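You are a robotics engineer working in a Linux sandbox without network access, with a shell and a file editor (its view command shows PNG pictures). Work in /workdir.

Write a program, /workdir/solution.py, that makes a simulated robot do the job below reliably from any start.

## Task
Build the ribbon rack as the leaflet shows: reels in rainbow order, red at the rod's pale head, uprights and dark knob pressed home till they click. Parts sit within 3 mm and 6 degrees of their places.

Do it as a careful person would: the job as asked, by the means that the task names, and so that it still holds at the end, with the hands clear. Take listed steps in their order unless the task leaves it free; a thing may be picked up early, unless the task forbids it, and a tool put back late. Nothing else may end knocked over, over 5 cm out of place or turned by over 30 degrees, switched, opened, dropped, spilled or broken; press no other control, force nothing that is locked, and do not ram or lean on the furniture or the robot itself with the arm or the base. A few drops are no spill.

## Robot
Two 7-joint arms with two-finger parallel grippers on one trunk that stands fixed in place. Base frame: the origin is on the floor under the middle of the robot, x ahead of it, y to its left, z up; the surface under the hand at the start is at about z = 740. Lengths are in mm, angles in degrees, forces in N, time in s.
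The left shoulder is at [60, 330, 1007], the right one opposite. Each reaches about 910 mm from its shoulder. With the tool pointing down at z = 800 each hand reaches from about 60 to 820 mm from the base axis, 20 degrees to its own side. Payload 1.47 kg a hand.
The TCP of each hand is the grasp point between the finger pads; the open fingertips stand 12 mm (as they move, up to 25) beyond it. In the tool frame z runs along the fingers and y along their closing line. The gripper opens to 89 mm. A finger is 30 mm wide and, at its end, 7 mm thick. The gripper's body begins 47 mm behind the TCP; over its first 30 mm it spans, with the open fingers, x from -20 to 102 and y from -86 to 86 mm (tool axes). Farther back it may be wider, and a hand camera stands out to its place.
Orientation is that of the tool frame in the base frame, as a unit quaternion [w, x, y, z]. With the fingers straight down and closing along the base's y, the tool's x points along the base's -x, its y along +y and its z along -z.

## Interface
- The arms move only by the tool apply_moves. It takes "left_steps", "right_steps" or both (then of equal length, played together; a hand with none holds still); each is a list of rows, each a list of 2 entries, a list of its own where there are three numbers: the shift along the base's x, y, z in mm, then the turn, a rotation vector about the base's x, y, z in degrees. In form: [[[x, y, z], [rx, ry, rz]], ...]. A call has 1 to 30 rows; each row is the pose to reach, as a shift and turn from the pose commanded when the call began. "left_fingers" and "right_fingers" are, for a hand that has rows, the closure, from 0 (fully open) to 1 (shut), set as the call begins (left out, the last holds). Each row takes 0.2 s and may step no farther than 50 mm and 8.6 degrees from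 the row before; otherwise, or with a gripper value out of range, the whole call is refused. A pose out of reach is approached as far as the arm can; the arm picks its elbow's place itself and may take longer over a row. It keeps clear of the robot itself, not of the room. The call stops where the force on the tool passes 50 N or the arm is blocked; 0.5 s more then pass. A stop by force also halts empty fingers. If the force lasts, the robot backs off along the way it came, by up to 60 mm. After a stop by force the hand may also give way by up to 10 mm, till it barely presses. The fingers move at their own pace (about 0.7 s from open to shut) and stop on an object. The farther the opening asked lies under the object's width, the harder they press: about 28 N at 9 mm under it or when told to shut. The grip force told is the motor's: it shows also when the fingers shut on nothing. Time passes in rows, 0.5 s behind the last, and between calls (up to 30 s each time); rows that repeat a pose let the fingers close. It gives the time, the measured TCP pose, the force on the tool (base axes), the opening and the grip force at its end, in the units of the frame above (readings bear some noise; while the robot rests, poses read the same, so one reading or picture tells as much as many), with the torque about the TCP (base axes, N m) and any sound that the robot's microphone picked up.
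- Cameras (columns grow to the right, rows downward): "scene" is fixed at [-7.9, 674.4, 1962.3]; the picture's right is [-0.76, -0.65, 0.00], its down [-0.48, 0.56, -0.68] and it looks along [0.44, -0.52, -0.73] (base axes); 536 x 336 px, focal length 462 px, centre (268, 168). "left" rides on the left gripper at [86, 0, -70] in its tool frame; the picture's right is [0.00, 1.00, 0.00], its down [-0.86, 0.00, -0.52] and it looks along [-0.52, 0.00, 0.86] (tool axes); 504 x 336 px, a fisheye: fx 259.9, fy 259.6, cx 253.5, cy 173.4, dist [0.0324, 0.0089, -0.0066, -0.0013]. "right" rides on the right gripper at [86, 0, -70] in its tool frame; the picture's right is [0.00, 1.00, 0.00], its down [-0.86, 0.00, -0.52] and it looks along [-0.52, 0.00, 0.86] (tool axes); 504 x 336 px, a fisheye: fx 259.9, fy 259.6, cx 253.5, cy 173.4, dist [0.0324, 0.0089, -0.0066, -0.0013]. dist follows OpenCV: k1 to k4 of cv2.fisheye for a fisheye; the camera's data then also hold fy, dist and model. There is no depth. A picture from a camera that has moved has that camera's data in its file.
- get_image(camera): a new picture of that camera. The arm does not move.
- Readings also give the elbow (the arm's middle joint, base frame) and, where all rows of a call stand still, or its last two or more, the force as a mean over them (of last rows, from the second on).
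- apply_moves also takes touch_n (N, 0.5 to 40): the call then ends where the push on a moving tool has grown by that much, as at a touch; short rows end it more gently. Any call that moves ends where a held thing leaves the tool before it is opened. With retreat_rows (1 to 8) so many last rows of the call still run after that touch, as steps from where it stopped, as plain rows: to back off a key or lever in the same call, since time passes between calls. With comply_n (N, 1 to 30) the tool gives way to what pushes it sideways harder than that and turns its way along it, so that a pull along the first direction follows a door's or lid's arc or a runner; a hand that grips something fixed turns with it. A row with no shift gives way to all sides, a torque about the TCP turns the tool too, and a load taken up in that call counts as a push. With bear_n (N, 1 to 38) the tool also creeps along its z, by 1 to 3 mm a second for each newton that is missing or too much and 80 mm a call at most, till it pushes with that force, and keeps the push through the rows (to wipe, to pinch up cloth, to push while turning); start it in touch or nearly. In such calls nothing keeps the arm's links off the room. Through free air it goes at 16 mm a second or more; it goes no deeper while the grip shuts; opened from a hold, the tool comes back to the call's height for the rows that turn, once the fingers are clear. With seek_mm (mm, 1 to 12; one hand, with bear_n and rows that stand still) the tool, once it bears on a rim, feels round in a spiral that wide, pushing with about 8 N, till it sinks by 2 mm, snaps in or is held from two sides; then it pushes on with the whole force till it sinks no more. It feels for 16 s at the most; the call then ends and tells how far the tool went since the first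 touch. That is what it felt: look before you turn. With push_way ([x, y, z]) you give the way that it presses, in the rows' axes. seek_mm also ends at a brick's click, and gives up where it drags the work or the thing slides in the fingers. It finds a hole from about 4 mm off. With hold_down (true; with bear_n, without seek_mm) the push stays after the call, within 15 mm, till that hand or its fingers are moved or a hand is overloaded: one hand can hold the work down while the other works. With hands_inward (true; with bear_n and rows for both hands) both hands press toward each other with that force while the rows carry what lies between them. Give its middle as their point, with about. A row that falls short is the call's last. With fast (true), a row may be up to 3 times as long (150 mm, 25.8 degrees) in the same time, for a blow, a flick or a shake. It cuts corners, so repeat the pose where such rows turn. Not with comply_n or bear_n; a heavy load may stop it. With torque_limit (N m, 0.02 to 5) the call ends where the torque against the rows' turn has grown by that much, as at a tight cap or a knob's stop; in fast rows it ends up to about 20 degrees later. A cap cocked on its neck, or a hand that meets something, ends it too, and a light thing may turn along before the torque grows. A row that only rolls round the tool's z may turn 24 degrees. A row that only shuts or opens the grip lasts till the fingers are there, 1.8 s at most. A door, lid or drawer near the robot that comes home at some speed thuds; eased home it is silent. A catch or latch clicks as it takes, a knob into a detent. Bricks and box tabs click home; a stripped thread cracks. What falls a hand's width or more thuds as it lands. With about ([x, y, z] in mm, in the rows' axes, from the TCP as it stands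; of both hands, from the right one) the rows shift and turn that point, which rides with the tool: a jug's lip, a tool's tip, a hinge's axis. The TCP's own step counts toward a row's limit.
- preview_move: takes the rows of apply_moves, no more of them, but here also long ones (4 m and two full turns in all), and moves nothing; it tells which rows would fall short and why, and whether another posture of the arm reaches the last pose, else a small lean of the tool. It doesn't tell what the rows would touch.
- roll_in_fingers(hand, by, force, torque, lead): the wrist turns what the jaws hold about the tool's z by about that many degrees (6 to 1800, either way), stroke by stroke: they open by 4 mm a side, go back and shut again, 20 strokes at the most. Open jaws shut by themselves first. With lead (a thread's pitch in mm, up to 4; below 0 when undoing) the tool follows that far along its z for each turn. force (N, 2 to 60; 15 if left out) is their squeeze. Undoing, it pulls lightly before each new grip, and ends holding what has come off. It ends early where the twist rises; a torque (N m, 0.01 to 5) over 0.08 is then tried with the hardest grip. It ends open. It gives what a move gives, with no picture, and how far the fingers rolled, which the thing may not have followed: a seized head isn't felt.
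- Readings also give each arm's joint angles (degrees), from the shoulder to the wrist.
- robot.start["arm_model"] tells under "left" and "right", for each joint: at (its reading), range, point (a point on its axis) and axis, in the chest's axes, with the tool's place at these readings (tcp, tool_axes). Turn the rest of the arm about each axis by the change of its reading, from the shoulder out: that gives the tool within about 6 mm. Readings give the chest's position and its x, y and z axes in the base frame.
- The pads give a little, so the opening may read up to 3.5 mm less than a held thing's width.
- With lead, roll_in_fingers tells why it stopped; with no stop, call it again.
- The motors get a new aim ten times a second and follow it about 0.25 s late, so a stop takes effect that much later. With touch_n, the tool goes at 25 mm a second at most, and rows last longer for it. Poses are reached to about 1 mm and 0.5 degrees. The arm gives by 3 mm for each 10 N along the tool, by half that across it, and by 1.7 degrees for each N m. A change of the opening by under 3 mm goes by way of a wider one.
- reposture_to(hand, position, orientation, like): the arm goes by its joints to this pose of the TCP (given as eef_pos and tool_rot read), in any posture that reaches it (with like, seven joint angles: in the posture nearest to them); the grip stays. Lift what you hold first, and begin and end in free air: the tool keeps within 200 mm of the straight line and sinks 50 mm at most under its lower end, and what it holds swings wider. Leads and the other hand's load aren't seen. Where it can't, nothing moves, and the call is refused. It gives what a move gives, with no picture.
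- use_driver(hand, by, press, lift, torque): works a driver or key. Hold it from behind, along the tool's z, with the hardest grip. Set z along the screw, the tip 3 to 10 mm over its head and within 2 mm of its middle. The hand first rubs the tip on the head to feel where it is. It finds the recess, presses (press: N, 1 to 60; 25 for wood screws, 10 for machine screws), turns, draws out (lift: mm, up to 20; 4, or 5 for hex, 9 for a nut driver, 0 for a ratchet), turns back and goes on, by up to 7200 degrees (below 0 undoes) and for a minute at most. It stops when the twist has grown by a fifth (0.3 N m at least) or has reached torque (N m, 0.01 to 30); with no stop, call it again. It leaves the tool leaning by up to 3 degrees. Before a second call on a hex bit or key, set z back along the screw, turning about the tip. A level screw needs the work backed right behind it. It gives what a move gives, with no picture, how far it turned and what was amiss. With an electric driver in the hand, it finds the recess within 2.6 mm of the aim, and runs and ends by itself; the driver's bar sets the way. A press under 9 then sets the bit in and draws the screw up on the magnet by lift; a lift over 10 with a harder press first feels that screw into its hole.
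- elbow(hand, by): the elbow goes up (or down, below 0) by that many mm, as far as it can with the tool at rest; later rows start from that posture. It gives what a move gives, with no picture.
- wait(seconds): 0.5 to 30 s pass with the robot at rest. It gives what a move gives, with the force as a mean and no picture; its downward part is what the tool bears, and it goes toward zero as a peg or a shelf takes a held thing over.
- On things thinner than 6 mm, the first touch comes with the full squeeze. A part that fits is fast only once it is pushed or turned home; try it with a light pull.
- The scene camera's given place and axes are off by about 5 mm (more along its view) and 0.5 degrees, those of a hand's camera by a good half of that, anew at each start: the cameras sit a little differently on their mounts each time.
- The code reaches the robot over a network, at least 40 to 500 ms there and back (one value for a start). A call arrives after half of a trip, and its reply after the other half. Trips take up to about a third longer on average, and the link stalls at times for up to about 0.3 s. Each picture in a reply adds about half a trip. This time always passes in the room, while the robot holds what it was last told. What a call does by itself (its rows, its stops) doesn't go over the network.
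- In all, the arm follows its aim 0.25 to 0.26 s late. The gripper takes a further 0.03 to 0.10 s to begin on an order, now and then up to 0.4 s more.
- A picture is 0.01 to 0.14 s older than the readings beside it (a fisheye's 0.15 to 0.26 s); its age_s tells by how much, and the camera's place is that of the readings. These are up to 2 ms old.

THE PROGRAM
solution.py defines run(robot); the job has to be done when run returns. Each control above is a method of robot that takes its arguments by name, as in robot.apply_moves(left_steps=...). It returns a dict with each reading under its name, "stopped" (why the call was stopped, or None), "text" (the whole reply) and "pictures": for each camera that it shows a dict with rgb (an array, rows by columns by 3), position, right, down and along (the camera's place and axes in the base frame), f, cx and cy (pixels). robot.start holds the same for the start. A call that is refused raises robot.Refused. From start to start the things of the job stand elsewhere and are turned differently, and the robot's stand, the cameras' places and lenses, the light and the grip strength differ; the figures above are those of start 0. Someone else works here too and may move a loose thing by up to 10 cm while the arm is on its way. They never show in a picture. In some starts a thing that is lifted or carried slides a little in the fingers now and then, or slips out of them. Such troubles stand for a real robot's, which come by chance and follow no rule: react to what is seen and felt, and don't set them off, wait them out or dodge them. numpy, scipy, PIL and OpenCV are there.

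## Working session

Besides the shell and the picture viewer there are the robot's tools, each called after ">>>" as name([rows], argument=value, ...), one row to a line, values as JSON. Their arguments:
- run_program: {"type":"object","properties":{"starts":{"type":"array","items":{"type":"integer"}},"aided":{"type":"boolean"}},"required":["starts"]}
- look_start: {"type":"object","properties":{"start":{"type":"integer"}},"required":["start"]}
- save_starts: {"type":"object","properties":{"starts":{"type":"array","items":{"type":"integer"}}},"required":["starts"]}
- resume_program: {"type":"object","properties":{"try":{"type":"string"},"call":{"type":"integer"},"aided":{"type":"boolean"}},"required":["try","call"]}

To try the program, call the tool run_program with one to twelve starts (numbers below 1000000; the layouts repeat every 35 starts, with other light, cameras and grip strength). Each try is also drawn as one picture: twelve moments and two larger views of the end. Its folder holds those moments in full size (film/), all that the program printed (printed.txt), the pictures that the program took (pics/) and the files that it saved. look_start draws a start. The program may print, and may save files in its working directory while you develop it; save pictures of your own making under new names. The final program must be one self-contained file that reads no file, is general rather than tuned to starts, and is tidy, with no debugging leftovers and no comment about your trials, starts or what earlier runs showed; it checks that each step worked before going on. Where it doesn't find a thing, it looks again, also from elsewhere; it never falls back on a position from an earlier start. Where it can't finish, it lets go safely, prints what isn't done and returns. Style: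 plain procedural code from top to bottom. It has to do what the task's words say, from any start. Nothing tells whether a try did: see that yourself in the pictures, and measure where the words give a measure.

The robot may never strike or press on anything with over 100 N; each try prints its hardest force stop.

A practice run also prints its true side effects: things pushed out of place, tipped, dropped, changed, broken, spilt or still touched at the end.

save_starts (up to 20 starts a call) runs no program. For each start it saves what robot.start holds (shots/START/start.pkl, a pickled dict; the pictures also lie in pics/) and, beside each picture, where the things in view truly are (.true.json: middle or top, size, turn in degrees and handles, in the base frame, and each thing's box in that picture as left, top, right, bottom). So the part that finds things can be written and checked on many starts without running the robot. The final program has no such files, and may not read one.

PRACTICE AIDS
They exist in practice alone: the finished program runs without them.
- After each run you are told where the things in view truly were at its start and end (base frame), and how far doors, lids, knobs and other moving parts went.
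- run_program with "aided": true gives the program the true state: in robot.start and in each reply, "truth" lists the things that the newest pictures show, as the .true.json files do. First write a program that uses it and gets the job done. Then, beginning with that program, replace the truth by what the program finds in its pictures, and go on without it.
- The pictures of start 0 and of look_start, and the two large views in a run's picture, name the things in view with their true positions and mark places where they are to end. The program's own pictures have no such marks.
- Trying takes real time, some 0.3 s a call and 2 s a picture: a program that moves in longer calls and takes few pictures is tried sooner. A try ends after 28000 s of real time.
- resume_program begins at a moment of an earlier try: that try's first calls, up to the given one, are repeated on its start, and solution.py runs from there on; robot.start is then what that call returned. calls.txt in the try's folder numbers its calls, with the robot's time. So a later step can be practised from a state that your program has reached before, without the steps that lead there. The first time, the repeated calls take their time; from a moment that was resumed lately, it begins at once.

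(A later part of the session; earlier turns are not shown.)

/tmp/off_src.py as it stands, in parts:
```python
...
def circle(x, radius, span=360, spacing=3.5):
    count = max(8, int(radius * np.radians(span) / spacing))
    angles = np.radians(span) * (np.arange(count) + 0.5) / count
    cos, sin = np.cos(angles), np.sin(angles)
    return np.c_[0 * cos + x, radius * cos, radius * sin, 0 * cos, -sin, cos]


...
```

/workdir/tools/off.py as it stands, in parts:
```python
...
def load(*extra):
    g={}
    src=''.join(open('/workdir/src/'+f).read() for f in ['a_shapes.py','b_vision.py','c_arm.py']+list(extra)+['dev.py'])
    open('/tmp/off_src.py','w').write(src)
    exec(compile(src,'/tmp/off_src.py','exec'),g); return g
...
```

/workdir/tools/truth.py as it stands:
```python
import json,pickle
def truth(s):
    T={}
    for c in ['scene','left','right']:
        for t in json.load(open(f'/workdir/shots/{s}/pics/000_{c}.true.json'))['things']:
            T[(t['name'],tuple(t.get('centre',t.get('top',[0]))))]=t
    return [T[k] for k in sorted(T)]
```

View /workdir/runs/022_start109/film.png

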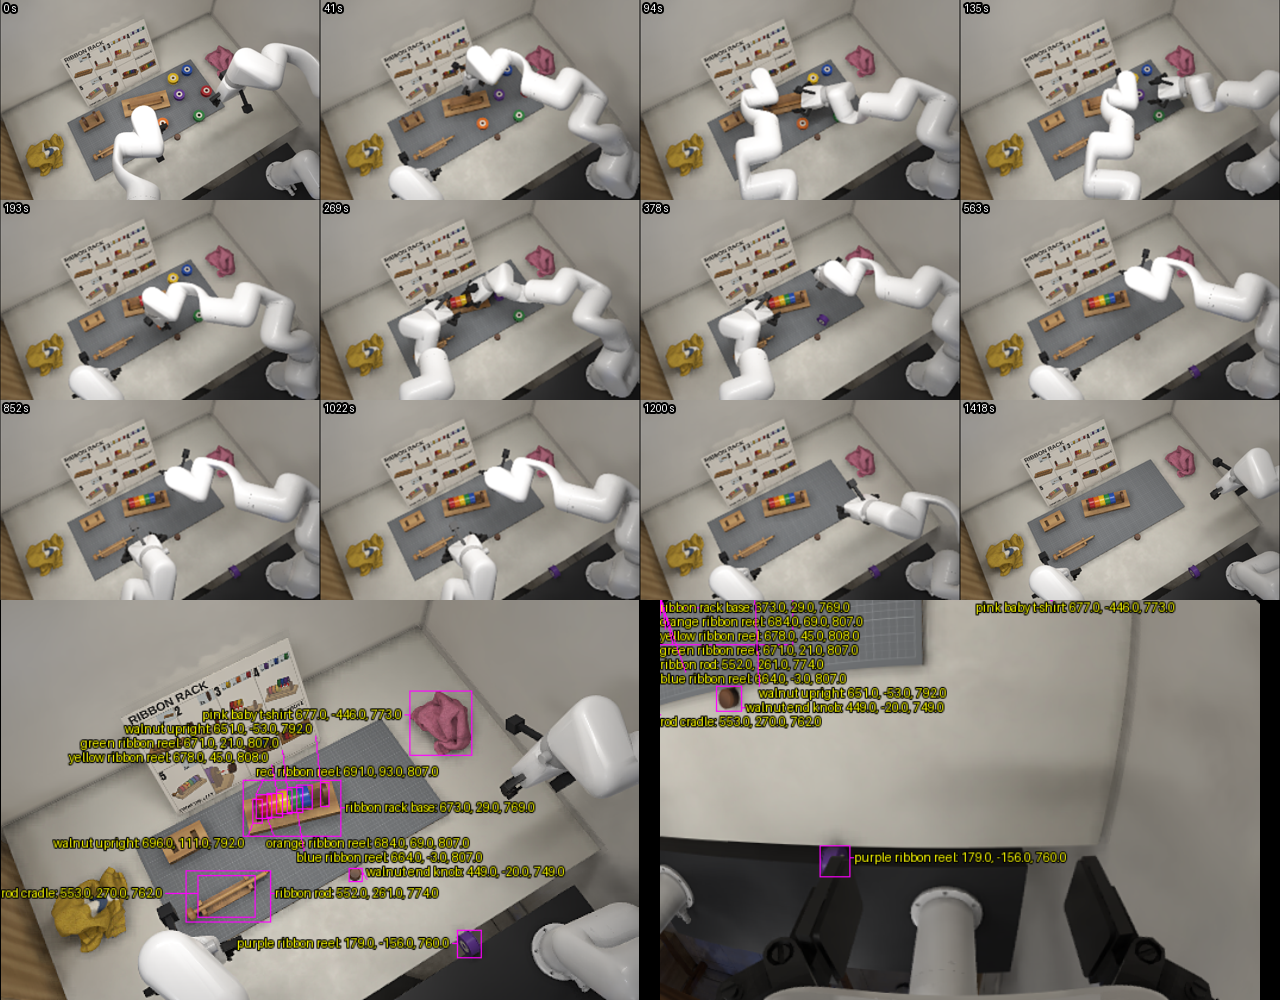

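```bash
cd /workdir; ls runs/022_start109 runs/022_start109/film runs/022_start109/pics | head -80; grep -n "" runs/022_start109/calls.txt | sed -n 205,250p | cut -c1-260
```

```text
runs/022_start109:
calls.txt
film
film.png
pics
printed.txt
solution.py

runs/022_start109/film:
00_0s.png
01_41s.png
02_94s.png
03_135s.png
04_193s.png
05_269s.png
06_378s.png
07_563s.png
08_852s.png
09_1022s.png
10_1200s.png
11_1418s.png

runs/022_start109/pics:
000_left.json
000_left.png
000_right.json
000_right.png
000_scene.json
000_scene.png
005_left.json
005_left.png
006_right.json
006_right.png
011_left.json
011_left.png
015_left.json
015_left.png
018_left.json
018_left.png
022_left.json
022_left.png
027_right.json
027_right.png
031_right.json
031_right.png
034_right.json
034_right.png
038_right.json
038_right.png
045_left.json
045_left.png
057_left.json
057_left.png
058_right.json
058_right.png
067_left.json
067_left.png
068_right.json
068_right.png
076_left.json
076_left.png
088_left.json
088_left.png
089_right.json
089_right.png
103_left.json
103_left.png
104_right.json
104_right.png
113_right.json
113_right.png
127_left.json
127_left.png
128_right.json
128_right.png
136_left.json
136_left.png
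143_right.json
143_right.png
154_left.json
205:205 333.4 s reposture_to
206:206 334.5 s wait
207:207 334.7 s get_image
208:208 334.9 s get_image
209:209 338.1 s apply_moves
210:210 338.9 s apply_moves
211:211 339.7 s apply_moves
212:212 340.5 s apply_moves
213:213 341.4 s apply_moves
214:214 342.2 s apply_moves
215:215 343.0 s apply_moves
216:216 348.8 s apply_moves
217:217 349.6 s apply_moves
218:218 350.4 s apply_moves
219:219 351.2 s apply_moves
220:220 352.1 s apply_moves
221:221 353.5 s apply_moves
222:222 355.5 s apply_moves
223:223 356.7 s apply_moves
224:224 357.8 s wait
225:225 357.9 s get_image
226:226 362.6 s reposture_to
227:227 365.0 s reposture_to
228:228 366.4 s apply_moves
229:229 367.5 s wait
230:230 367.7 s get_image
231:231 368.7 s apply_moves
232:232 370.6 s apply_moves
233:233 371.4 s apply_moves
234:234 373.0 s apply_moves
235:235 374.8 s apply_moves
236:236 377.5 s reposture_to
237:237 378.6 s reposture_to
238:238 380.1 s apply_moves
239:239 381.9 s apply_moves
240:240 385.3 s reposture_to
241:241 387.7 s reposture_to
242:242 388.8 s wait
243:243 388.9 s get_image
244:244 389.1 s get_image
245:245 395.2 s reposture_to
246:246 398.6 s reposture_to
247:247 399.8 s wait
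248:248 399.9 s get_image
249:249 402.8 s reposture_to
250:250 403.9 s wait
```

```bash
cd /workdir; python3 - <<'EOF'
from PIL import Image
a=Image.open('runs/022_start109/film/11_1418s.png'); print(a.size)
b=Image.open('runs/021_start62/film/'+sorted(__import__('os').listdir('runs/021_start62/film'))[-1])
c=Image.open('runs/021_start65/film/'+sorted(__import__('os').listdir('runs/021_start65/film'))[-1])
d=Image.open('runs/022_start109/film/06_378s.png')
w,h=a.size
im=Image.new('RGB',(2*w,2*h))
for i,x in enumerate((a,b,c,d)): im.paste(x,((i%2)*w,(i//2)*h))
im=im.resize((int(im.width*1.3),int(im.height*1.3)),Image.LANCZOS)
im.save('v/a.png')
EOF
python3 - <<'EOF'
import pickle,glob
for s in (62,65):
    f=sorted(glob.glob('/workdir/runs/021_start%d/v*.pkl'%s),key=lambda f:int(f.split('/v')[-1][:-4]))
    seen={}
    for g in f:
        for a in pickle.load(open(g,'rb'))['truth']:
            if 'reel' in a['name'] and a['centre'][0]<350: seen[a['name']]=(g[-9:],a)
    print(s,seen)
EOF
```

```text
(640, 400)
62 {'red ribbon reel': ('/v158.pkl', {'name': 'red ribbon reel', 'centre': [170.0, 358.0, 749.0], 'size': [56.0, 56.0, 25.0], 'yaw': -71.0, 'tilt': 36, 'foot_top_z': [717.0, 780.0]})}
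65 {'blue ribbon reel': ('/v595.pkl', {'name': 'blue ribbon reel', 'centre': [47.0, 179.0, 767.0], 'size': [56.0, 56.0, 25.0], 'yaw': -22.0, 'tilt': 90, 'foot_top_z': [729.0, 806.0]})}
```

View /workdir/v/a.png

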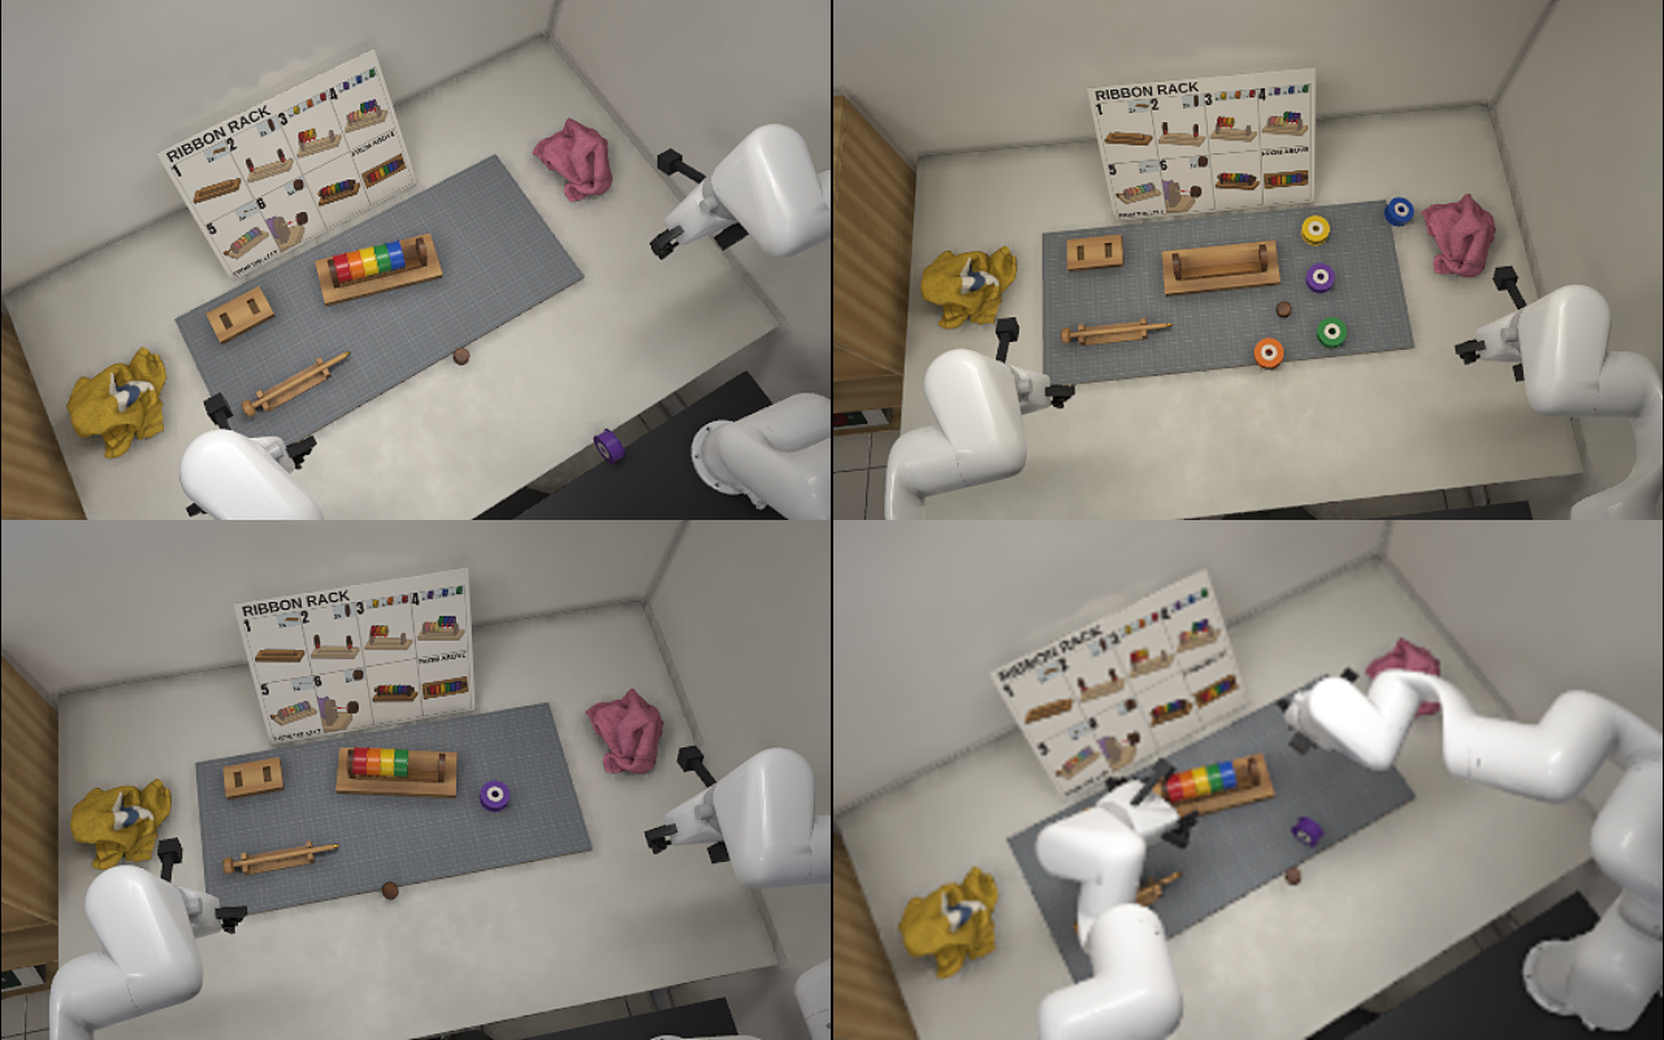

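```bash
cd /workdir; python3 tools/drops.py 21 | cut -c1-700; cat tools/mc.py; cat tools/off.py; cat tools/show.py; cat tools/blob.py; cat tools/ed.py
```

```text
== 021_start61 spread_reels (base), check_rack (base); no hand has room for the work.
   [72] upright 1: q0.74 @(766,47,769 up0.01 err1.6) !hand has room for the work; q0.74 @(766,47,770 up0.01 err1.2) !hand has room for the work; q0.74 @(766,47,770 up0.02 err1.3) !hand has room for the work; q0.73 @(766,47,769 up0.02 err1.4) !hand has room for the work; q0.73 @(766,47,770 up0.02 err1.2) !hand has room for the work; q0.73 @(766,47,770 up0.01 err1.3) !hand has room for the work;
== 021_start62 ase), check_rack (base); the left hand did not get where it had to go.
   [93] red: !left hand did not get where it had to go; !left hand did not get where it had to go; !left hand did not get where it had to go; !left hand did not get where it had to go; !left hand did not get where it had to go; !left hand did not get where it had to go;
== 021_start63 ls (base), check_rack (base); no hand could take the rod where it lay.
   [100] red: @(567,150,777 up-0.74 err0.6)
   [166] orange: q0.80 @(666,60,809 up0.01 err1.0)
   [286] blue: @(651,21,807 up0.01 err1.5)
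   [376] rod: q0.48 q0.39 q0.32 q0.64 @(697,50,762 up-0.06 err216.0) !hand has room for the work; q0.53 @(701,51,766 up-0.04 err213.6) !hand has room for the work; q0.48 q0.42 q0.49 @(695,52,759 up0.09 err214.3) !hand has room for the work; q0.40 q0.81 @(691,44,730 up0.29 err224.6) !hand could take the rod where it lay; q0.64 @(693,43,728 up0.32 err224.7) !hand could take the rod where it lay; q0.41 q0.85 @(692,45,731 up0.26 err223.5) !hand could take the rod where it lay;
== 021_start64 se), check_rack (base); the left hand cannot reach where it has to go.
   [43] upright 2: q0.68 @(763,258,770 up-0.85 err1.1) !hand could take the upright 2 where it lay; q0.71 @(773,230,755 up-1.00 err1.3) !left hand cannot reach where it has to go; q0.71 @(773,230,755 up-1.00 err1.3) !left hand cannot reach where it has to go; q0.68 @(773,230,756 up1.00 err2.0) !left hand cannot reach where it has to go; q0.71 @(773,230,756 up-1.00 err1.4) !left hand cannot reach where it has to go; q0.70 @(773,230,755 up1.00 err1.1) !left hand cannot reach where it has to go;
== 021_start65 pread_reels (base), check_rack (base); the blue is nowhere to be seen.
   [82] upright 1:
   [104] red: @(696,26,800 up-0.98 err0.7)
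   [196] yellow:
   [256] blue: q0.00 q0.00 q0.00 !blue is nowhere to be seen; q0.00 q0.00 q0.00 !blue is nowhere to be seen; q0.00 q0.00 q0.00 !blue is nowhere to be seen; q0.00 q0.00 q0.00 !blue is nowhere to be seen; q0.00 q0.00 q0.00 !blue is nowhere to be seen; q0.00 q0.00 q0.00 !blue is nowhere to be seen;
== 021_start66 The ribbon rack is built.
   [122] orange:
   [182] green: @(580,14,762 up-1.00 err1.1)
   [322] rod: q0.60 @(699,54,774 up-0.02 err198.1) !hand has room for the work; q0.55 @(687,41,747 up0.18 err206.0) !hand could take the rod where it lay; q0.76 @(624,237,758 up0.05 err1.5)
   [443] knob: q0.83 @(551,-45,758 up1.00 err0.7) !hand could take the knob where it lay; q0.78 @(520,77,763 up-0.01 err0.7)
== 021_start67 _reels (base), check_rack (base); the upright 1 is nowhere to be seen.
   [43] upright 2: q0.84 @(671,219,764 up0.96 err0.5) !hand could take the upright 2 where it lay; @(546,89,755 up1.00 err0.9)
   [136] upright 1: q0.41 q0.33 @(664,133,752 up0.10 err39.9) !hand has room for the work; q0.26 q0.50 @(663,132,744 up0.04 err48.6) !hand has room for the work; q0.42 q0.45 q0.32 q0.48 q0.18 q0.42 q0.44 q0.32 !upright 1 is nowhere to be seen; q0.31 q0.63 @(661,133,756 up0.11 err36.2) !hand has room for the work; q0.42 q0.47 q0.51 @(658,132,745 up0.04 err47.2) !hand has room for the work; q0.30 q0.44 q0.40 q0.48 q0.24 q0.33 q0.46 q0.44 q0.41 !upright 1 is nowhere to be seen;
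== 021_start68  spread_reels (base), check_rack (base); the base is not where it was.
   [42] !fingers met something on the way to the base;
   [118] upright 1:
   [290] purple: q0.82 @(633,-112,777 up-0.00 err1.1)
   [358] rod: !rod does not go through the holes; !base is not where it was; q0.32 q0.29 q0.29 q0.26 q0.37 q0.31 q0.32 q0.47 q0.36 !rod is nowhere to be seen; q0.30 q0.29 q0.43 q0.29 q0.44 q0.38 q0.32 q0.39 q0.36 !rod is nowhere to be seen; q0.31 q0.30 q0.37 q0.33 q0.41 q0.36 q0.32 q0.43 q0.30 !rod is nowhere to be seen; q0.31 q0.31 q0.28 q0.32 q0.46 q0.28 q0.32 q0.62 @(571,266,806 up-0.11 err0.7) !base is not where it was;
"""plan feasibility for dropped parts: mc.py start case n"""
import sys; sys.path.insert(0,'/workdir/tools')
from dry import *
s=int(sys.argv[1]); rng=np.random.default_rng(s)
g,link,S,log=setup(s); G=type('G',(),{'__getattr__':lambda s,k:g[k]})()
g['connect'](link); g['survey'](); W=g['WORLD']; pose,turn,X,Y,Z=G.pose,G.turn,G.X,G.Y,G.Z
g['plan_grasp']=g['plan_grasp'].__closure__[[i for i,n in enumerate(g['plan_grasp'].__code__.co_freevars) if n=='pg'][0]].cell_contents
g['put_down']=lambda *a:None; g['pick_up']=lambda n,p:S.update(relay=(p['hand'],round(p['cost'])))
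spot=G.spot
cases={'flat':('red',pose((0,0,12.5))@turn(Y,90)),'rim':('red',pose((0,0,28))),'holeup':('knob',pose((0,0,9))@turn(Y,-90)),'holedown':('knob',pose((0,0,9))@turn(Y,90)),'side':('knob',pose((0,0,15))),
 'uflat':('upright 1',pose((0,0,6))@turn(Y,90)),'uedge':('upright 1',pose((0,0,21))@turn(X,90)),'rod':('rod',pose((80,0,14.9))@turn(Y,-3.1))}
jobs={'red':([spot(4,75),spot(14)],{'right':0}),'knob':([spot(G.KNOB_X-25),spot(G.KNOB_X)],{'right':0}),'upright 1':([spot(-85,65),spot(-85)],{'left':0,'right':25}),'rod':([spot(G.MOUTH_X+15),spot(G.MOUTH_X-112)],{'left':0})}
W['upright 2']['T']=spot(85)
for case in sys.argv[3:]:
    name,st=cases[case]; keep=W[name]['T']; out=[]; t=time.time()
    while len(out)<int(sys.argv[2]):
        c={'red':(620,-60),'knob':(580,-60),'upright 1':(690,150),'rod':(620,260)}[name]
        p=np.r_[c+rng.normal(size=2)*(90,130),0]
        if p[0]>800: continue
        p[2]=G.ground_height(p); T=pose(p)@turn(Z,rng.uniform(0,360))@st
        d=G.distance(G.carry(T,G.skin(W[name]['solids'],5)),G.obstacles([name,'table'])+[],30)
        room=G.distance(G.carry(T,G.skin(W[name]['solids'],5)),G.obstacles([name,'table','board']),60).min()
        if d.min()<-.5: continue
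        W[name]['T']=T; goals,hands=jobs[name]
        pl=G.plan_grasp(name,T,G.grips_of(W[name]['kind']),goals,hands)
        out.append('%.0f'%pl['cost'] if pl else 'relay%s%d'%(S['relay'][0][0],S['relay'][1]) if G.lay_anew(name,goals,hands) else 'NONE(%.0f,%.0f room %.0f)'%(p[0],p[1],room))
    W[name]['T']=keep; print(case,'%.0fs'%(time.time()-t),' '.join(out),flush=True)
import pickle,glob,sys,os,time
def load(*extra):
    g={}
    src=''.join(open('/workdir/src/'+f).read() for f in ['a_shapes.py','b_vision.py','c_arm.py']+list(extra)+['dev.py'])
    open('/tmp/off_src.py','w').write(src)
    exec(compile(src,'/tmp/off_src.py','exec'),g); return g
class Fake:
    class Refused(Exception): pass
    def __init__(s,n): s.start=pickle.load(open(f'/workdir/shots/{n}/start.pkl','rb'))
def overlay(g,view,rgb,items,scale=3):
    import cv2,numpy as np
    im=cv2.resize(rgb[:,:,::-1],None,fx=scale,fy=scale,interpolation=cv2.INTER_CUBIC); im=(255*(im/255.)**.75).astype(np.uint8)
    for it in items:
        if it['kind'] in('table','walls','leaflet','heap'): continue
        P,_,m,w=g['match_edges'](view,it,g['neighbours'](it),2)
        for u,a,b in zip(g['project'](view,P),m,w):
            cv2.circle(im,tuple(np.round((u+.5)*scale-.5).astype(int).tolist()),1+(scale>3),(0,255,0) if abs(a)<.7 and b>.3 else (0,0,255),-1)
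    return im
def run_views(g,d):
    """views of a run, with the state of the first"""
    out=[]
    for f in sorted(glob.glob(d+'/v*.pkl')):
        p=pickle.load(open(f,'rb'))
        if not out:
            g['dev_load'](p['state']); g['ROBOT']['link']=None; g['ROBOT']['readings']=p['state']['readings']
        v=g['make_view'](p['hand'],p['picture'],p['hands'] if 'hands' in p else [{'T':p['tool'],'solids':g['finger_solids'](p['gap'])+g['hand_solids'](p['gap'])[:3]}]); v['rgb']=p['picture']['rgb']; v['id']=f[-7:-4]; v['p']=p
        out.append(v)
    return out
def one_view(g,f,state=True):
    p=pickle.load(open(f,'rb'))
    if state:
        g['dev_load'](p['state']); g['ROBOT']['link']=None; g['ROBOT']['readings']=p['state']['readings']
    v=g['make_view'](p['hand'],p['picture'],p['hands'] if 'hands' in p else [{'T':p['tool'],'solids':g['finger_solids'](p['gap'])+g['hand_solids'](p['gap'])[:3]}]); v['rgb']=p['picture']['rgb']; v['id']=f[-7:-4]; v['p']=p
    return v
import sys; sys.path.insert(0,'/workdir/tools')
from off import *
import cv2,numpy as np
g=load()
d=sys.argv[1]
if d.isdigit(): d=glob.glob('/workdir/runs/%03d_*'%int(d))[0]
scale=float(sys.argv[2]); cols=int(sys.argv[3]); ov=int(sys.argv[4])
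ims=[]
for n in sys.argv[5:]:
    v=one_view(g,'%s/v%03d.pkl'%(d,int(n)))
    im=overlay(g,v,v['rgb'],g['WORLD'].values() if ov else [],scale); cv2.putText(im,n,(5,20),0,.7,(0,255,255),2); ims.append(im)
while len(ims)%cols: ims.append(ims[0]*0)
cv2.imwrite('/workdir/v/a.png',np.vstack([np.hstack(ims[i:i+cols]) for i in range(0,len(ims),cols)]))
# blob.py run what  -> src/blob.py ; what = view number or state tag
import sys,pickle,glob,zlib,base64
d=glob.glob('/workdir/runs/%03d_*'%int(sys.argv[1]))
d=d[0] if len(sys.argv)<4 else [x for x in d if x.endswith('start'+sys.argv[3])][0]
w=sys.argv[2]
st=pickle.load(open(d+'/v%03d.pkl'%int(w),'rb'))['state'] if w.isdigit() else pickle.load(open(d+'/state_%s.pkl'%w,'rb'))
st.setdefault('calls',int(w) if w.isdigit() else 0)
st['readings']={k:v for k,v in st['readings'].items() if k not in('truth','text')}
open('/workdir/src/blob.py','w').write('\nBLOB = %r\n'%base64.b64encode(zlib.compress(pickle.dumps(st))))
print(d.split('/')[-1],'call',st['calls'])
def sub(p,a,b):
    p='/workdir/src/'+p; s=open(p).read(); assert s.count(a)==1,(p,s.count(a),a); open(p,'w').write(s.replace(a,b))
def func(p,name,new):
    """replace a top-level function"""
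    import re
    p='/workdir/src/'+p; s=open(p).read(); m=re.search(r'^def %s\(.*?(?=^\S|\Z)'%name,s,re.S|re.M); assert m,name
    m2=re.compile(r'\n\n\n(?=\S)|\Z').search(s,m.start())
    open(p,'w').write(s[:m.start()]+new.strip('\n')+(s[m2.start():] if m2.group() else '\n'))
```

```bash
cd /workdir; cat tools/dry.py; grep -n "TROUBLE\|DROP" runs/021_start62/log.txt | head -4; sed -n '/DROP/,$p' runs/021_start62/log.txt | head -40 | cut -c1-300
```

```text
"""kinematic dry run: dry.py starts..."""
import sys; sys.path.insert(0,'/workdir/tools')
from tworld import *
from scipy.spatial.transform import Rotation
import time
def setup(s,verbose=False):
    g=load('d_track.py','e_grasp.py','f_job.py','g_run.py'); G=type('G',(),{'__getattr__':lambda s,k:g[k]})()
    log=[]; g['note']=(print if verbose else lambda *a:None); g['dev_save']=lambda t:None; g['dev_report']=lambda:None; g['call']=g['_call']
    W,R=g['WORLD'],g['ROBOT']; st=Fake(s).start
    S={'width':None,'carry':None,'t':0}
    class L:
        class Refused(Exception): pass
        start=st
        J={h:np.array(st[h+'_joint angles'],float) for h in('left','right')}; gap={'left':89.,'right':89.}
        def reply(o,text=''):
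            r={'text':text,'stopped':None}
            for h in o.J:
                p,Rm=G.arm_pose(h,o.J[h][None])[:2]
                r.update({h+'_eef_pos':p[0],h+'_tool_rot':np.roll(Rotation.from_matrix(Rm[0]).as_quat(),1),h+'_joint angles':o.J[h].copy(),h+'_finger_gap':o.gap[h],h+'_grip_force':0,h+'_wrist_force':[0,0,0],h+'_ft_torque':[0,0,0]})
            return r
        def track(o,h,Js,kind):
            ld=R[h]['load']; P,Rm=G.arm_pose(h,Js)[:2]
            if kind=='swing' and S.get('step'):
                room=G.path_room(h,Js[0],Js[-1],[ld] if ld else [])
                if room<6: log.append('tight %s %s %.0f (arms %.0f, ends %s) @%s'%(h,ld,room,G.arms_apart(h,Js,[o.J[G.other_hand(h)]]).min(),G.arms_apart(h,Js[[0,-1]],[o.J[G.other_hand(h)]]).round(),S.get('step')))
            elif S.get('step'):
                room=G.arm_room(h,Js,[ld] if ld else [],[o.J[G.other_hand(h)]]).min()
                if room<3: log.append('armtight %s %.0f @%s'%(h,room,S.get('step')))
            if ld:
                c=np.array([G.carry(G.pose(p,r)@R[h]['grip'],(0,0,0)) for p,r in zip(P,Rm)])
                e=S.setdefault('c',{}).setdefault(ld,{'far':0,'top':0,'swings':0,'deg':0,'minx':1e9})
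                e['far']+=G.length(np.diff(c,axis=0)).sum(); e['top']=max(e['top'],c[:,2].max()-749); e['minx']=min(e['minx'],c[:,0].min())
                if kind=='swing': e['swings']+=1; e['deg']+=np.abs(Js[-1]-Js[0]).max()
        def wait(o,**k): return o.reply()
        def reposture_to(o,hand,position,orientation,like):
            T=G.pose(position,Rotation.from_quat(np.roll(orientation,-1)).as_matrix())
            j,m=G.solve_arm(hand,T[None],np.array([like]),20)
            if m[0]>1: raise L.Refused('reach')
            S['t']+=1; o.track(hand,np.linspace(o.J[hand],j[0],12),'swing'); o.J[hand]=j[0]; return o.reply()
        def apply_moves(o,**k):
            h='left' if 'left_steps' in k else 'right'; text=''
            p,Rm=G.arm_pose(h,o.J[h][None])[:2]; T0=G.pose(p[0],Rm[0]); Js=[o.J[h]]; rows=k[h+'_steps']
            if h+'_fingers' in k:
                want=89*(1-k[h+'_fingers']); o.gap[h]=max(want,S['width']) if S['width'] and want<o.gap[h] and want<S['width']-5 and S['hand']==h else want
                if o.gap[h]!=want: S['width']=None
            if 'bear_n' in k:
                ld=R[h]['load']; way=np.array(k['push_way'])
                far=G.on_rack(ld)[2] if way[2]<-.9 else min(50,2*len(rows)) if ld=='rod' else G.KNOB_X-G.on_rack(ld)[0]
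                if way[2]<-.9 and (ld=='base' or G.length(G.on_rack(ld)[1:2])>10): far=35
                rows=[[way*far*u,[0,0,0]] for u in(.3,.6,1)]; text='heard: snap' if 'seek_mm' in k else ''
            for sh,ro in rows:
                j,m=G.solve_arm(h,G.pose(T0[:3,3]+sh,G.twist(np.array(ro,float))@T0[:3,:3])[None],Js[-1][None],8); Js.append(j[0])
            j,m=G.solve_arm(h,G.pose(T0[:3,3]+sh,G.twist(np.array(ro,float))@T0[:3,:3])[None],Js[-1][None],20); Js[-1]=j[0]
            if m[0]>1: log.append('short %s %.0f @%s'%(h,m[0],S.get('step')))
            o.track(h,np.array(Js),'rows'); o.J[h]=Js[-1]; return o.reply(text)
    link=L()
    def survey():
        keep=dict(R); tworld(g,s); R.update(keep); R['readings']=link.reply()
        if s==9: W['base']['T']=W['base']['T']@G.turn(G.X,8)
        for h in link.J: R[h]['aim']=G.tool_of(h)
        G.survey_views(G.HANDS); G.park('left')
    pg=g['plan_grasp']
    def plan(name,*a):
        p=pg(name,*a)
        S['width'],S['hand']=p['width'],p['hand']; S.setdefault('cost',{})[name]=p['cost']
        return p
    ps=g['persist']
    def persist(part,step,*a):
        S['step']=step.__name__+' '+part
        if step.__name__=='spread_reels':
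            for i,n in enumerate(G.RAINBOW): W[n]['T']=G.spot(G.reel_place(n))
        return ps(part,step,*a)
    g.update(survey=survey,plan_grasp=plan,persist=persist,look=lambda*h:[],measure=lambda*a,**k:True,measure_load=lambda*a:None,measure_reels=lambda*a:True,take_stock=lambda w:None,print=lambda*a:log.append(' '.join(map(str,a))))
    return g,link,S,log
if __name__=='__main__':
    allc=[]
    for s in map(int,sys.argv[1:]):
        g,link,S,log=setup(s); t=time.time(); g['run'](link)
        c=S.get('c',{}); allc+=[(k,v) for k,v in c.items()]
        print(s,'%.0fs'%(time.time()-t),[l[:100] for l in dict.fromkeys(log) if 'is built' not in l],'cost>35:',{k:round(v) for k,v in S['cost'].items() if v>35},'high:',{k:(v['swings'],round(v['top'])) for k,v in c.items() if v['swings']>2 or v['top']>175},'swings',S['t'],flush=True)
    for kind in('upright','reel','rod','knob'):
        v=[e for k,e in allc if k.startswith(kind) or kind=='reel' and k in g['RAINBOW']]
        print(kind,{k:round(float(np.mean([e[k] for e in v])),1) for k in v[0]})
45:[93] DROP red [664.4  55.1 882.4] x[0.002, 1.0, -0.003] z[-0.001, 0.003, 1.0]
46:[95] TROUBLE red the red left the fingers
58:[107] TROUBLE red the left hand did not get where it had to go
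70:[118] TROUBLE red the left hand did not get where it had to go
[93] DROP red [664.4  55.1 882.4] x[0.002, 1.0, -0.003] z[-0.001, 0.003, 1.0]
[95] TROUBLE red the red left the fingers
[103] fit holder q 0.82 1 by [-0.04 -0.77  0.45] [ 0.01 -0.04  0.03]
[103] fit cradle q 0.72 1 by [ 0.23 -0.06 -0.05] [ 0.09 -0.02  0.02]
[103] fit base q 0.85 1 by [-0.11  0.05  0.12] [-0.03 -0.11  0.1 ]
[103] fit orange q 0.87 1 by [0.48 0.64 0.05] [-0.02 -0.01  0.  ]
[103] fit yellow q 0.88 1 by [ 0.01 -0.11  0.09] [-0.03 -0.01  0.  ]
[103] fit green q 0.87 1 by [0.62 0.56 0.1 ] [-0.05  0.01  0.  ]
[103] fit blue q 0.84 1 by [-0.04  0.29  0.2 ] [0.04 0.01 0.  ]
[103] fit purple q 0.86 1 by [-0.09  0.44 -0.11] [-0.04  0.   -0.  ]
[103] fit knob q 0.70 1 by [ 0.4   0.5  -0.02] [ 0.01 -0.02 -0.  ]
[103] fit rod q 0.73 1 by [-1.38 -0.55 -0.46] [-0.03  0.    0.06]
[103] inspect red [[200.0, 360.0, 762.0], [664.0, 55.0, 883.0]]
[107] TROUBLE red the left hand did not get where it had to go
[114] fit holder q 0.84 1 by [ 0.03  0.26 -0.38] [-0.02 -0.11  0.01]
[114] fit cradle q 0.70 1 by [-0.24  0.05 -0.13] [ 0.05  0.04 -0.  ]
[114] fit base q 0.85 1 by [ 0.1  -0.07 -0.2 ] [ 0.04 -0.03  0.01]
[114] fit orange q 0.86 1 by [-0.03  0.05 -0.24] [ 0.01  0.01 -0.  ]
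[114] fit yellow q 0.88 1 by [ 0.13 -0.07 -0.4 ] [-0.05 -0.02  0.  ]
[114] fit green q 0.87 1 by [ 0.12  0.   -0.39] [-0.01 -0.01  0.  ]
[114] fit blue q 0.84 1 by [-0.06 -0.08  0.01] [0.04 0.02 0.  ]
[114] fit purple q 0.84 1 by [ 0.04 -0.12 -0.31] [-0.02 -0.02 -0.  ]
[114] fit knob q 0.72 1 by [-0.22 -0.11 -0.42] [0.03 0.01 0.  ]
[114] fit rod q 0.73 1 by [ 0.39 -0.35 -0.13] [-0.   -0.    0.01]
[114] inspect red [[200.0, 360.0, 762.0], [0.0, 0.0, -0.0]]
[118] TROUBLE red the left hand did not get where it had to go
[125] fit holder q 0.82 1 by [ 0.3   0.13 -0.06] [ 0.06 -0.09 -0.16]
[125] fit cradle q 0.72 1 by [ 0.07  0.47 -0.53] [ 0.06 -0.03  0.04]
[125] fit base q 0.85 1 by [0.12 0.08 0.12] [-0.04 -0.04 -0.03]
[125] fit orange q 0.87 1 by [ 0.06 -0.09 -0.02] [ 0.01  0.01 -0.  ]
[125] fit yellow q 0.88 1 by [ 0.03 -0.04  0.13] [-0.04 -0.02  0.  ]
[125] fit green q 0.87 1 by [ 0.03 -0.07  0.1 ] [-0.01  0.    0.  ]
[125] fit blue q 0.84 1 by [0.15 0.07 0.12] [ 0.04 -0.02 -0.  ]
[125] fit purple q 0.86 1 by [0.09 0.05 0.04] [-0.03 -0.01 -0.  ]
[125] fit knob q 0.72 1 by [0.18 0.12 0.25] [ 0.01 -0.02 -0.  ]
[125] fit rod q 0.71 1 by [ 0.21 -0.11 -0.17] [-0.03  0.   -0.1 ]
[125] inspect red [[200.0, 360.0, 754.0], [0.0, 0.0, -0.0]]
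[129] TROUBLE red the left hand did not get where it had to go
[136] fit holder q 0.83 1 by [-0.18 -0.32  0.37] [-0.01 -0.02 -0.02]
[136] fit cradle q 0.71 1 by [ 0.28 -0.17  0.33] [-0.01 -0.06  0.03]
```

```bash
cd /workdir; python3 - <<'EOF'
from PIL import Image
import os
ims=[Image.open('runs/021_start%d/film.png'%s).crop((0,600,1280,1000)) for s in (61,63,64,67)]
im=Image.new('RGB',(1280,800))
for i,x in enumerate(ims): im.paste(x.crop((0,0,640,400)),((i%2)*640,(i//2)*400))
im.save('v/b.png')
ims=[Image.open('runs/021_start%d/film/'%s+sorted(os.listdir('runs/021_start%d/film'%s))[-1]) for s in (61,63,64,67)]
im=Image.new('RGB',(1600,1000))
for i,x in enumerate(ims): im.paste(x.crop((100,40,500,290)).resize((800,500),Image.LANCZOS),((i%2)*800,(i//2)*500))
im.save('v/a.png')
EOF
```

```text
(no output)
```

View /workdir/v/a.png

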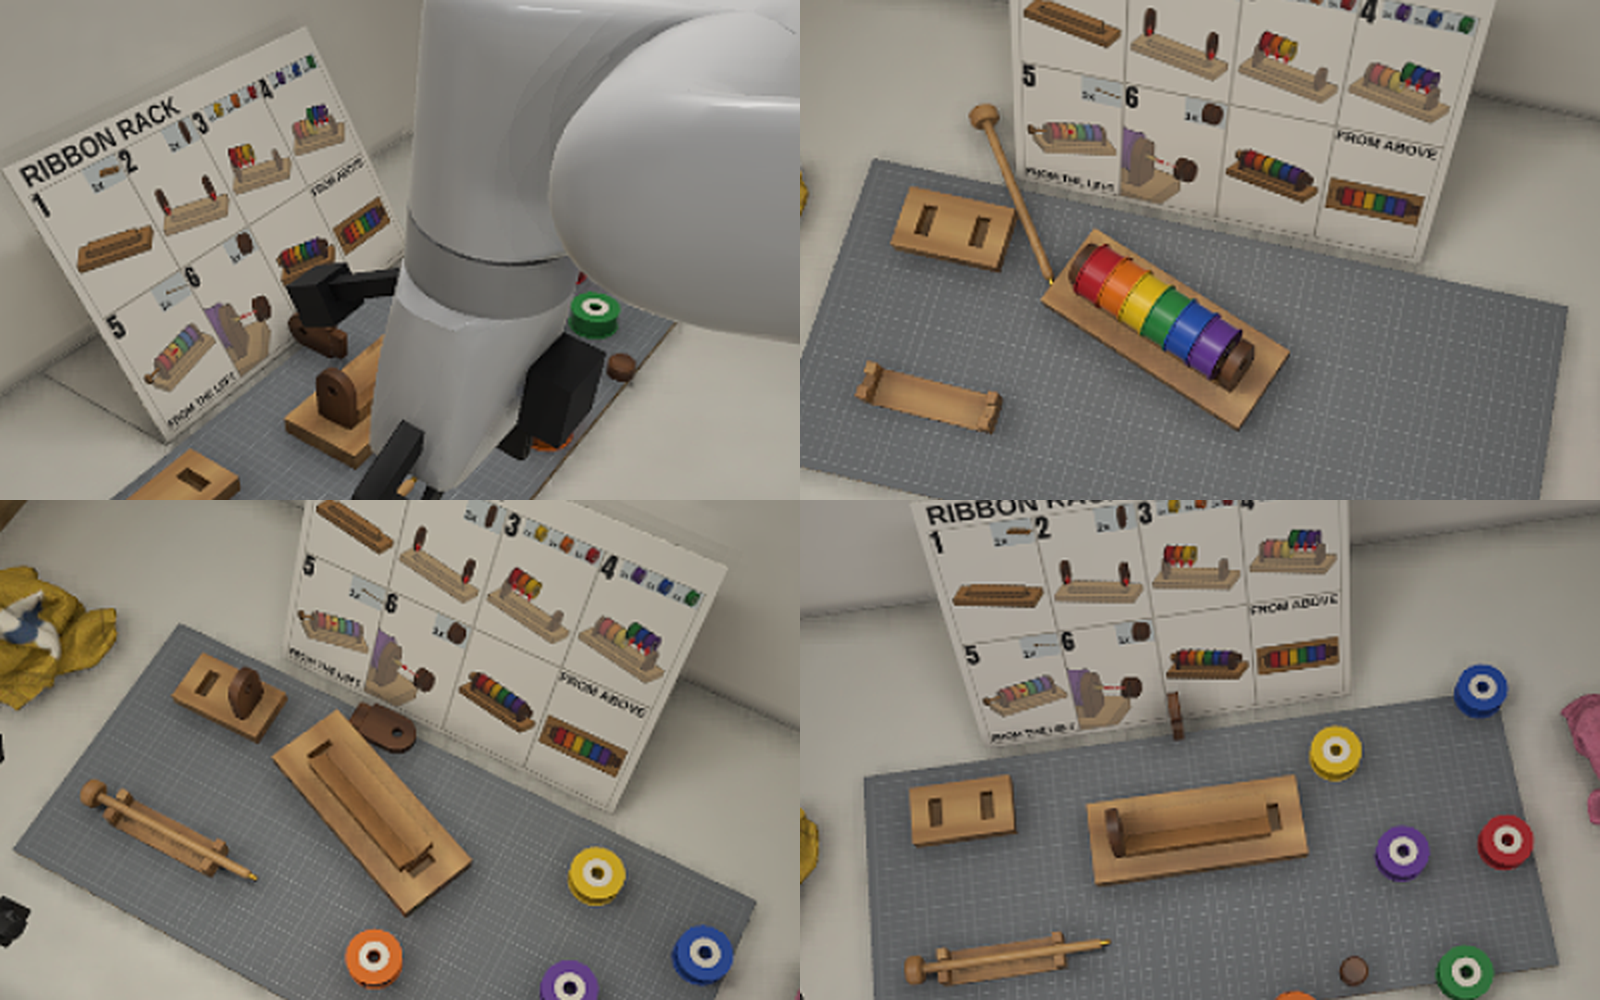

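```bash
cd /workdir; grep -v " fit " runs/021_start64/log.txt | sed -n '/DROP/,$p' | head -50 | cut -c1-260; echo; grep -v " fit " runs/021_start61/log.txt | sed -n '/DROP/,$p' | head -24 | cut -c1-260; cat tools/tworld.py
```

```text
[43] DROP upright 2 [709.8 272.6 873.1] x[0.377, 0.926, 0.0] z[0.001, -0.001, 1.0]
[45] TROUBLE upright 2 the upright 2 left the fingers
[53] found again upright 2 [763.9 243.5 756.2] x[-0.004, 0.107, -0.994] z[-0.016, -0.994, -0.107]
[53] inspect upright 2 [[764.0, 260.0, 758.0], [560.0, 400.0, 794.0], [560.0, 312.0, 810.0], [710.0, 273.0, 857.0]]
[66] inspected upright 2 [764.7 242.  766. ] x[-0.502, 0.165, -0.849] z[0.076, -0.97, -0.233]
[66] plan upright 2 1000.0 None None
[66] plan upright 2 55.4 left 42
[66] plan upright 2 1000.0 None None
[72] TROUBLE upright 2 no hand could take the upright 2 where it lay
[80] found again upright 2 [772.4 213.4 754. ] x[0.045, -0.008, -0.999] z[0.024, -1.0, 0.009]
[80] inspect upright 2 [[772.0, 230.0, 754.0], [560.0, 392.0, 802.0], [680.0, 368.0, 810.0], [763.0, 258.0, 770.0]]
[93] inspected upright 2 [772.8 213.6 755.4] x[-0.028, -0.002, -1.0] z[0.001, -1.0, 0.001]
[93] plan upright 2 1000.0 None None
[93] plan upright 2 55.7 left 42
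[93] plan upright 2 1000.0 None None
[93] TROUBLE upright 2 the left hand cannot reach where it has to go
[101] found again upright 2 [771.9 213.1 754.8] x[0.043, -0.035, -0.998] z[0.02, -0.999, 0.036]
[101] inspect upright 2 [[772.0, 230.0, 754.0], [560.0, 392.0, 802.0], [688.0, 360.0, 778.0], [773.0, 230.0, 755.0]]
[114] inspected upright 2 [772.8 213.5 755.3] x[-0.015, -0.003, -1.0] z[0.003, -1.0, 0.003]
[114] plan upright 2 1000.0 None None
[114] plan upright 2 55.6 left 42
[114] plan upright 2 1000.0 None None
[114] TROUBLE upright 2 the left hand cannot reach where it has to go
[122] found again upright 2 [773.6 213.7 748.7] x[0.162, 0.096, -0.982] z[0.032, -0.995, -0.092]
[122] inspect upright 2 [[773.0, 230.0, 750.0], [560.0, 392.0, 810.0], [560.0, 312.0, 802.0], [773.0, 230.0, 755.0]]
[135] inspected upright 2 [773.3 213.5 756.7] x[-0.078, 0.023, 0.997] z[0.006, -1.0, 0.024]
[135] plan upright 2 1000.0 None None
[135] plan upright 2 55.4 left 42
[135] plan upright 2 1000.0 None None
[135] TROUBLE upright 2 the left hand cannot reach where it has to go
[143] found again upright 2 [774.1 213.9 747.4] x[0.158, 0.105, -0.982] z[0.029, -0.994, -0.102]
[143] inspect upright 2 [[774.0, 230.0, 749.0], [560.0, 392.0, 786.0], [773.0, 230.0, 756.0]]
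[156] inspected upright 2 [772.8 213.5 755.6] x[-0.019, -0.003, -1.0] z[0.003, -1.0, 0.003]
[156] plan upright 2 1000.0 None None
[156] plan upright 2 55.2 left 42
[156] plan upright 2 1000.0 None None
[156] TROUBLE upright 2 the left hand cannot reach where it has to go
[164] found again upright 2 [772.4 247.4 753.6] x[0.115, -0.004, -0.993] z[0.031, 1.0, -0.001]
[164] inspect upright 2 [[772.0, 231.0, 754.0], [560.0, 392.0, 786.0], [773.0, 230.0, 756.0]]
[177] inspected upright 2 [772.7 213.6 755.2] x[0.021, 0.003, 1.0] z[0.004, -1.0, 0.003]
[177] plan upright 2 1000.0 None None
[177] plan upright 2 55.0 left 42
[177] plan upright 2 1000.0 None None
[177] TROUBLE upright 2 the left hand cannot reach where it has to go
[179] END 552.9 cpu 292

[72] DROP upright 1 [695.2  47.4 878.9] x[0.002, 1.0, 0.003] z[0.008, -0.003, 1.0]
[74] TROUBLE upright 1 the upright 1 left the fingers
[82] found again upright 1 [783.   46.6 769.8] x[-0.003, 1.0, 0.007] z[1.0, 0.003, 0.011]
[82] inspect upright 1 [[766.0, 47.0, 770.0], [616.0, -16.0, 786.0], [672.0, 160.0, 778.0], [695.0, 47.0, 863.0]]
[95] inspected upright 1 [782.5  47.1 769.4] x[-0.012, 1.0, 0.014] z[1.0, 0.012, 0.014]
[95] plan upright 1 1000.0 None None
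[95] plan upright 1 76.4 right 42
[95] plan upright 1 1000.0 None None
[95] TROUBLE upright 1 no hand has room for the work
[102] found again upright 1 [782.8  46.6 769.1] x[-0.01, 1.0, -0.0] z[1.0, 0.01, 0.004]
[102] inspect upright 1 [[766.0, 46.0, 769.0], [616.0, -8.0, 794.0], [616.0, 56.0, 786.0], [766.0, 47.0, 769.0]]
[115] inspected upright 1 [782.3  47.  770. ] x[-0.011, 1.0, 0.015] z[1.0, 0.011, 0.014]
[115] plan upright 1 1000.0 None None
[115] plan upright 1 76.0 right 42
[115] plan upright 1 1000.0 None None
[115] TROUBLE upright 1 no hand has room for the work
[122] found again upright 1 [782.7  46.6 769.3] x[-0.008, 1.0, 0.001] z[1.0, 0.008, 0.003]
[122] inspect upright 1 [[766.0, 46.0, 769.0], [672.0, 160.0, 778.0], [616.0, -24.0, 786.0], [766.0, 47.0, 770.0]]
[135] inspected upright 1 [782.4  47.1 770.1] x[-0.013, 1.0, 0.02] z[1.0, 0.013, 0.012]
[135] plan upright 1 1000.0 None None
[135] plan upright 1 75.8 right 42
[135] plan upright 1 1000.0 None None
[135] TROUBLE upright 1 no hand has room for the work
[142] found again upright 1 [782.6  46.4 769.6] x[-0.011, 1.0, 0.001] z[1.0, 0.011, 0.005]
import sys; sys.path.insert(0,'/workdir/tools')
from off import *
from truth import truth
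import numpy as np
def tworld(g,s):
    G=type('G',(),g); f=Fake(s); g['connect'](f); W=g['WORLD']; pose,turn,X,Y,Z,thing=[g[k] for k in('pose','turn','X','Y','Z','thing')]
    T={t['name']:t for t in truth(s)}
    lf=T.get('ribbon rack leaflet'); b=T.get('grey project board')
    c=b['centre'] if b else [623,T['ribbon rack base']['centre'][1]]
    c0=c[1]
    g['set_room'](thing('board',pose((c[0],c[1],748.7))@turn(Z,90)))
    for n,t in T.items():
        c=t.get('centre'); yaw=t.get('yaw',0)
        if n=='ribbon rack base': W['base']=thing('base',pose((c[0],c[1],748.7))@turn(Z,yaw if np.sin(np.radians(yaw))>0 else yaw+180))
        elif n=='upright holder': W['holder']=thing('holder',pose((c[0],c[1],748.7))@turn(Z,yaw+180))
        elif n=='rod cradle': W['cradle']=thing('cradle',pose((c[0],c[1],748.7))@turn(Z,yaw+180))
        elif 'reel' in n: W[n.split()[0]]=thing('reel',pose(c)@turn(Y,90),n.split()[0])
        elif 'knob' in n: W['knob']=thing('knob',pose(c)@turn(Y,90))
        elif 'shirt' in n: W['heap '+n[:4]]={'kind':'heap','T':pose((c[0],c[1],740)),'colour':'any','solids':[g['block']((-110,110),(-110,110),(0,115))]}
    u=np.array([t['centre'] for t in truth(s) if t['name']=='walnut upright']); u=u[u[:,1].argsort()]
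    W['holder']=thing('holder',pose(np.r_[u.mean(0)[:2],748.7])@turn(Z,g['heading'](u[1]-u[0])))
    r=T['ribbon rod']
    if 'cradle' not in W: W['cradle']=thing('cradle',pose((r['centre'][0],r['centre'][1]+9,748.7))@turn(Z,90+r['yaw']))
    for sd in(1,-1):
        if not any(k.startswith('heap') and (W[k]['T'][1,3]-c0)*sd>0 for k in W): W['heap%d'%sd]={'kind':'heap','T':pose((677,c0+500*sd,740)),'colour':'any','solids':[g['block']((-110,110),(-110,110),(0,115))]}
    for k in [k for k in W if k.startswith('heap')]: del W[k]
    for k,w in pickle.load(open('/workdir/runs/015_start12/state_s00.pkl','rb'))['world'].items():
        if k.startswith('heap'): W[k]=dict(w,T=W['board']['T'])
    for n,t in T.items():
        k=n.split()[0] if 'reel' in n else 'knob' if 'knob' in n else None
        if k and t['tilt']>3:
            l=g['carry'](g['inverse'](W['board']['T']),t['centre']); ax=int(abs(abs(l[0])-360)>abs(abs(l[1])-160))
            W[k]['T']=pose(t['centre'],g['twist'](np.cross(Z,W['board']['T'][:3,ax]*np.sign(l[ax]))*t['tilt'])@W[k]['T'][:3,:3])
    if 'holder' in W:
        for name,x in(("upright 1",-28),("upright 2",28)): W[name]=dict(thing("upright",W["holder"]["T"]@pose((x,0,58))),on="holder")
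    if 'cradle' in W: W['rod']=dict(thing('rod',W['cradle']['T']@pose((80,0,25.5))),on='cradle')
    return T
```

```bash
cd /workdir; python3 - <<'EOF'
import json,numpy as np,cv2
c=json.load(open('runs/022_start109/pics/000_scene.json')); print({k:c[k] for k in c if k!='rgb'})
im=cv2.imread('runs/022_start109/film/11_1418s.png'); s=640/536
def pr(p):
    d=np.array(p,float)-c['position']; z=d@c['along']
    return (s*(c['cx']+c['f']*(d@c['right'])/z)*2.5, s*(c['cy']+c['f']*(d@c['down'])/z)*2.5)
im=cv2.resize(im,None,fx=2.5,fy=2.5,interpolation=cv2.INTER_CUBIC); im=(255*(im/255.)**.6).astype(np.uint8)
for x,col in((203,(0,255,0)),(160,(0,0,255))):
    for y in range(-450,451,50): cv2.circle(im,tuple(int(v) for v in pr((x,y,740))),2,col,-1)
for a in range(0,360,20): cv2.circle(im,tuple(int(v) for v in pr((60+63*np.cos(np.radians(a)),-330+63*np.sin(np.radians(a)),745))),2,(255,0,0),-1)
cv2.imwrite('v/a.png',im[500:,800:])
EOF
```

```text
{'position': [184.9, 231.8, 2042.7], 'right': [-0.4974, -0.8675, 0.0], 'down': [-0.7983, 0.4578, -0.3913], 'along': [0.3395, -0.1947, -0.9203], 'f': 461.6, 'cx': 268.0, 'cy': 168.0, 'age_s': 0.089}
```

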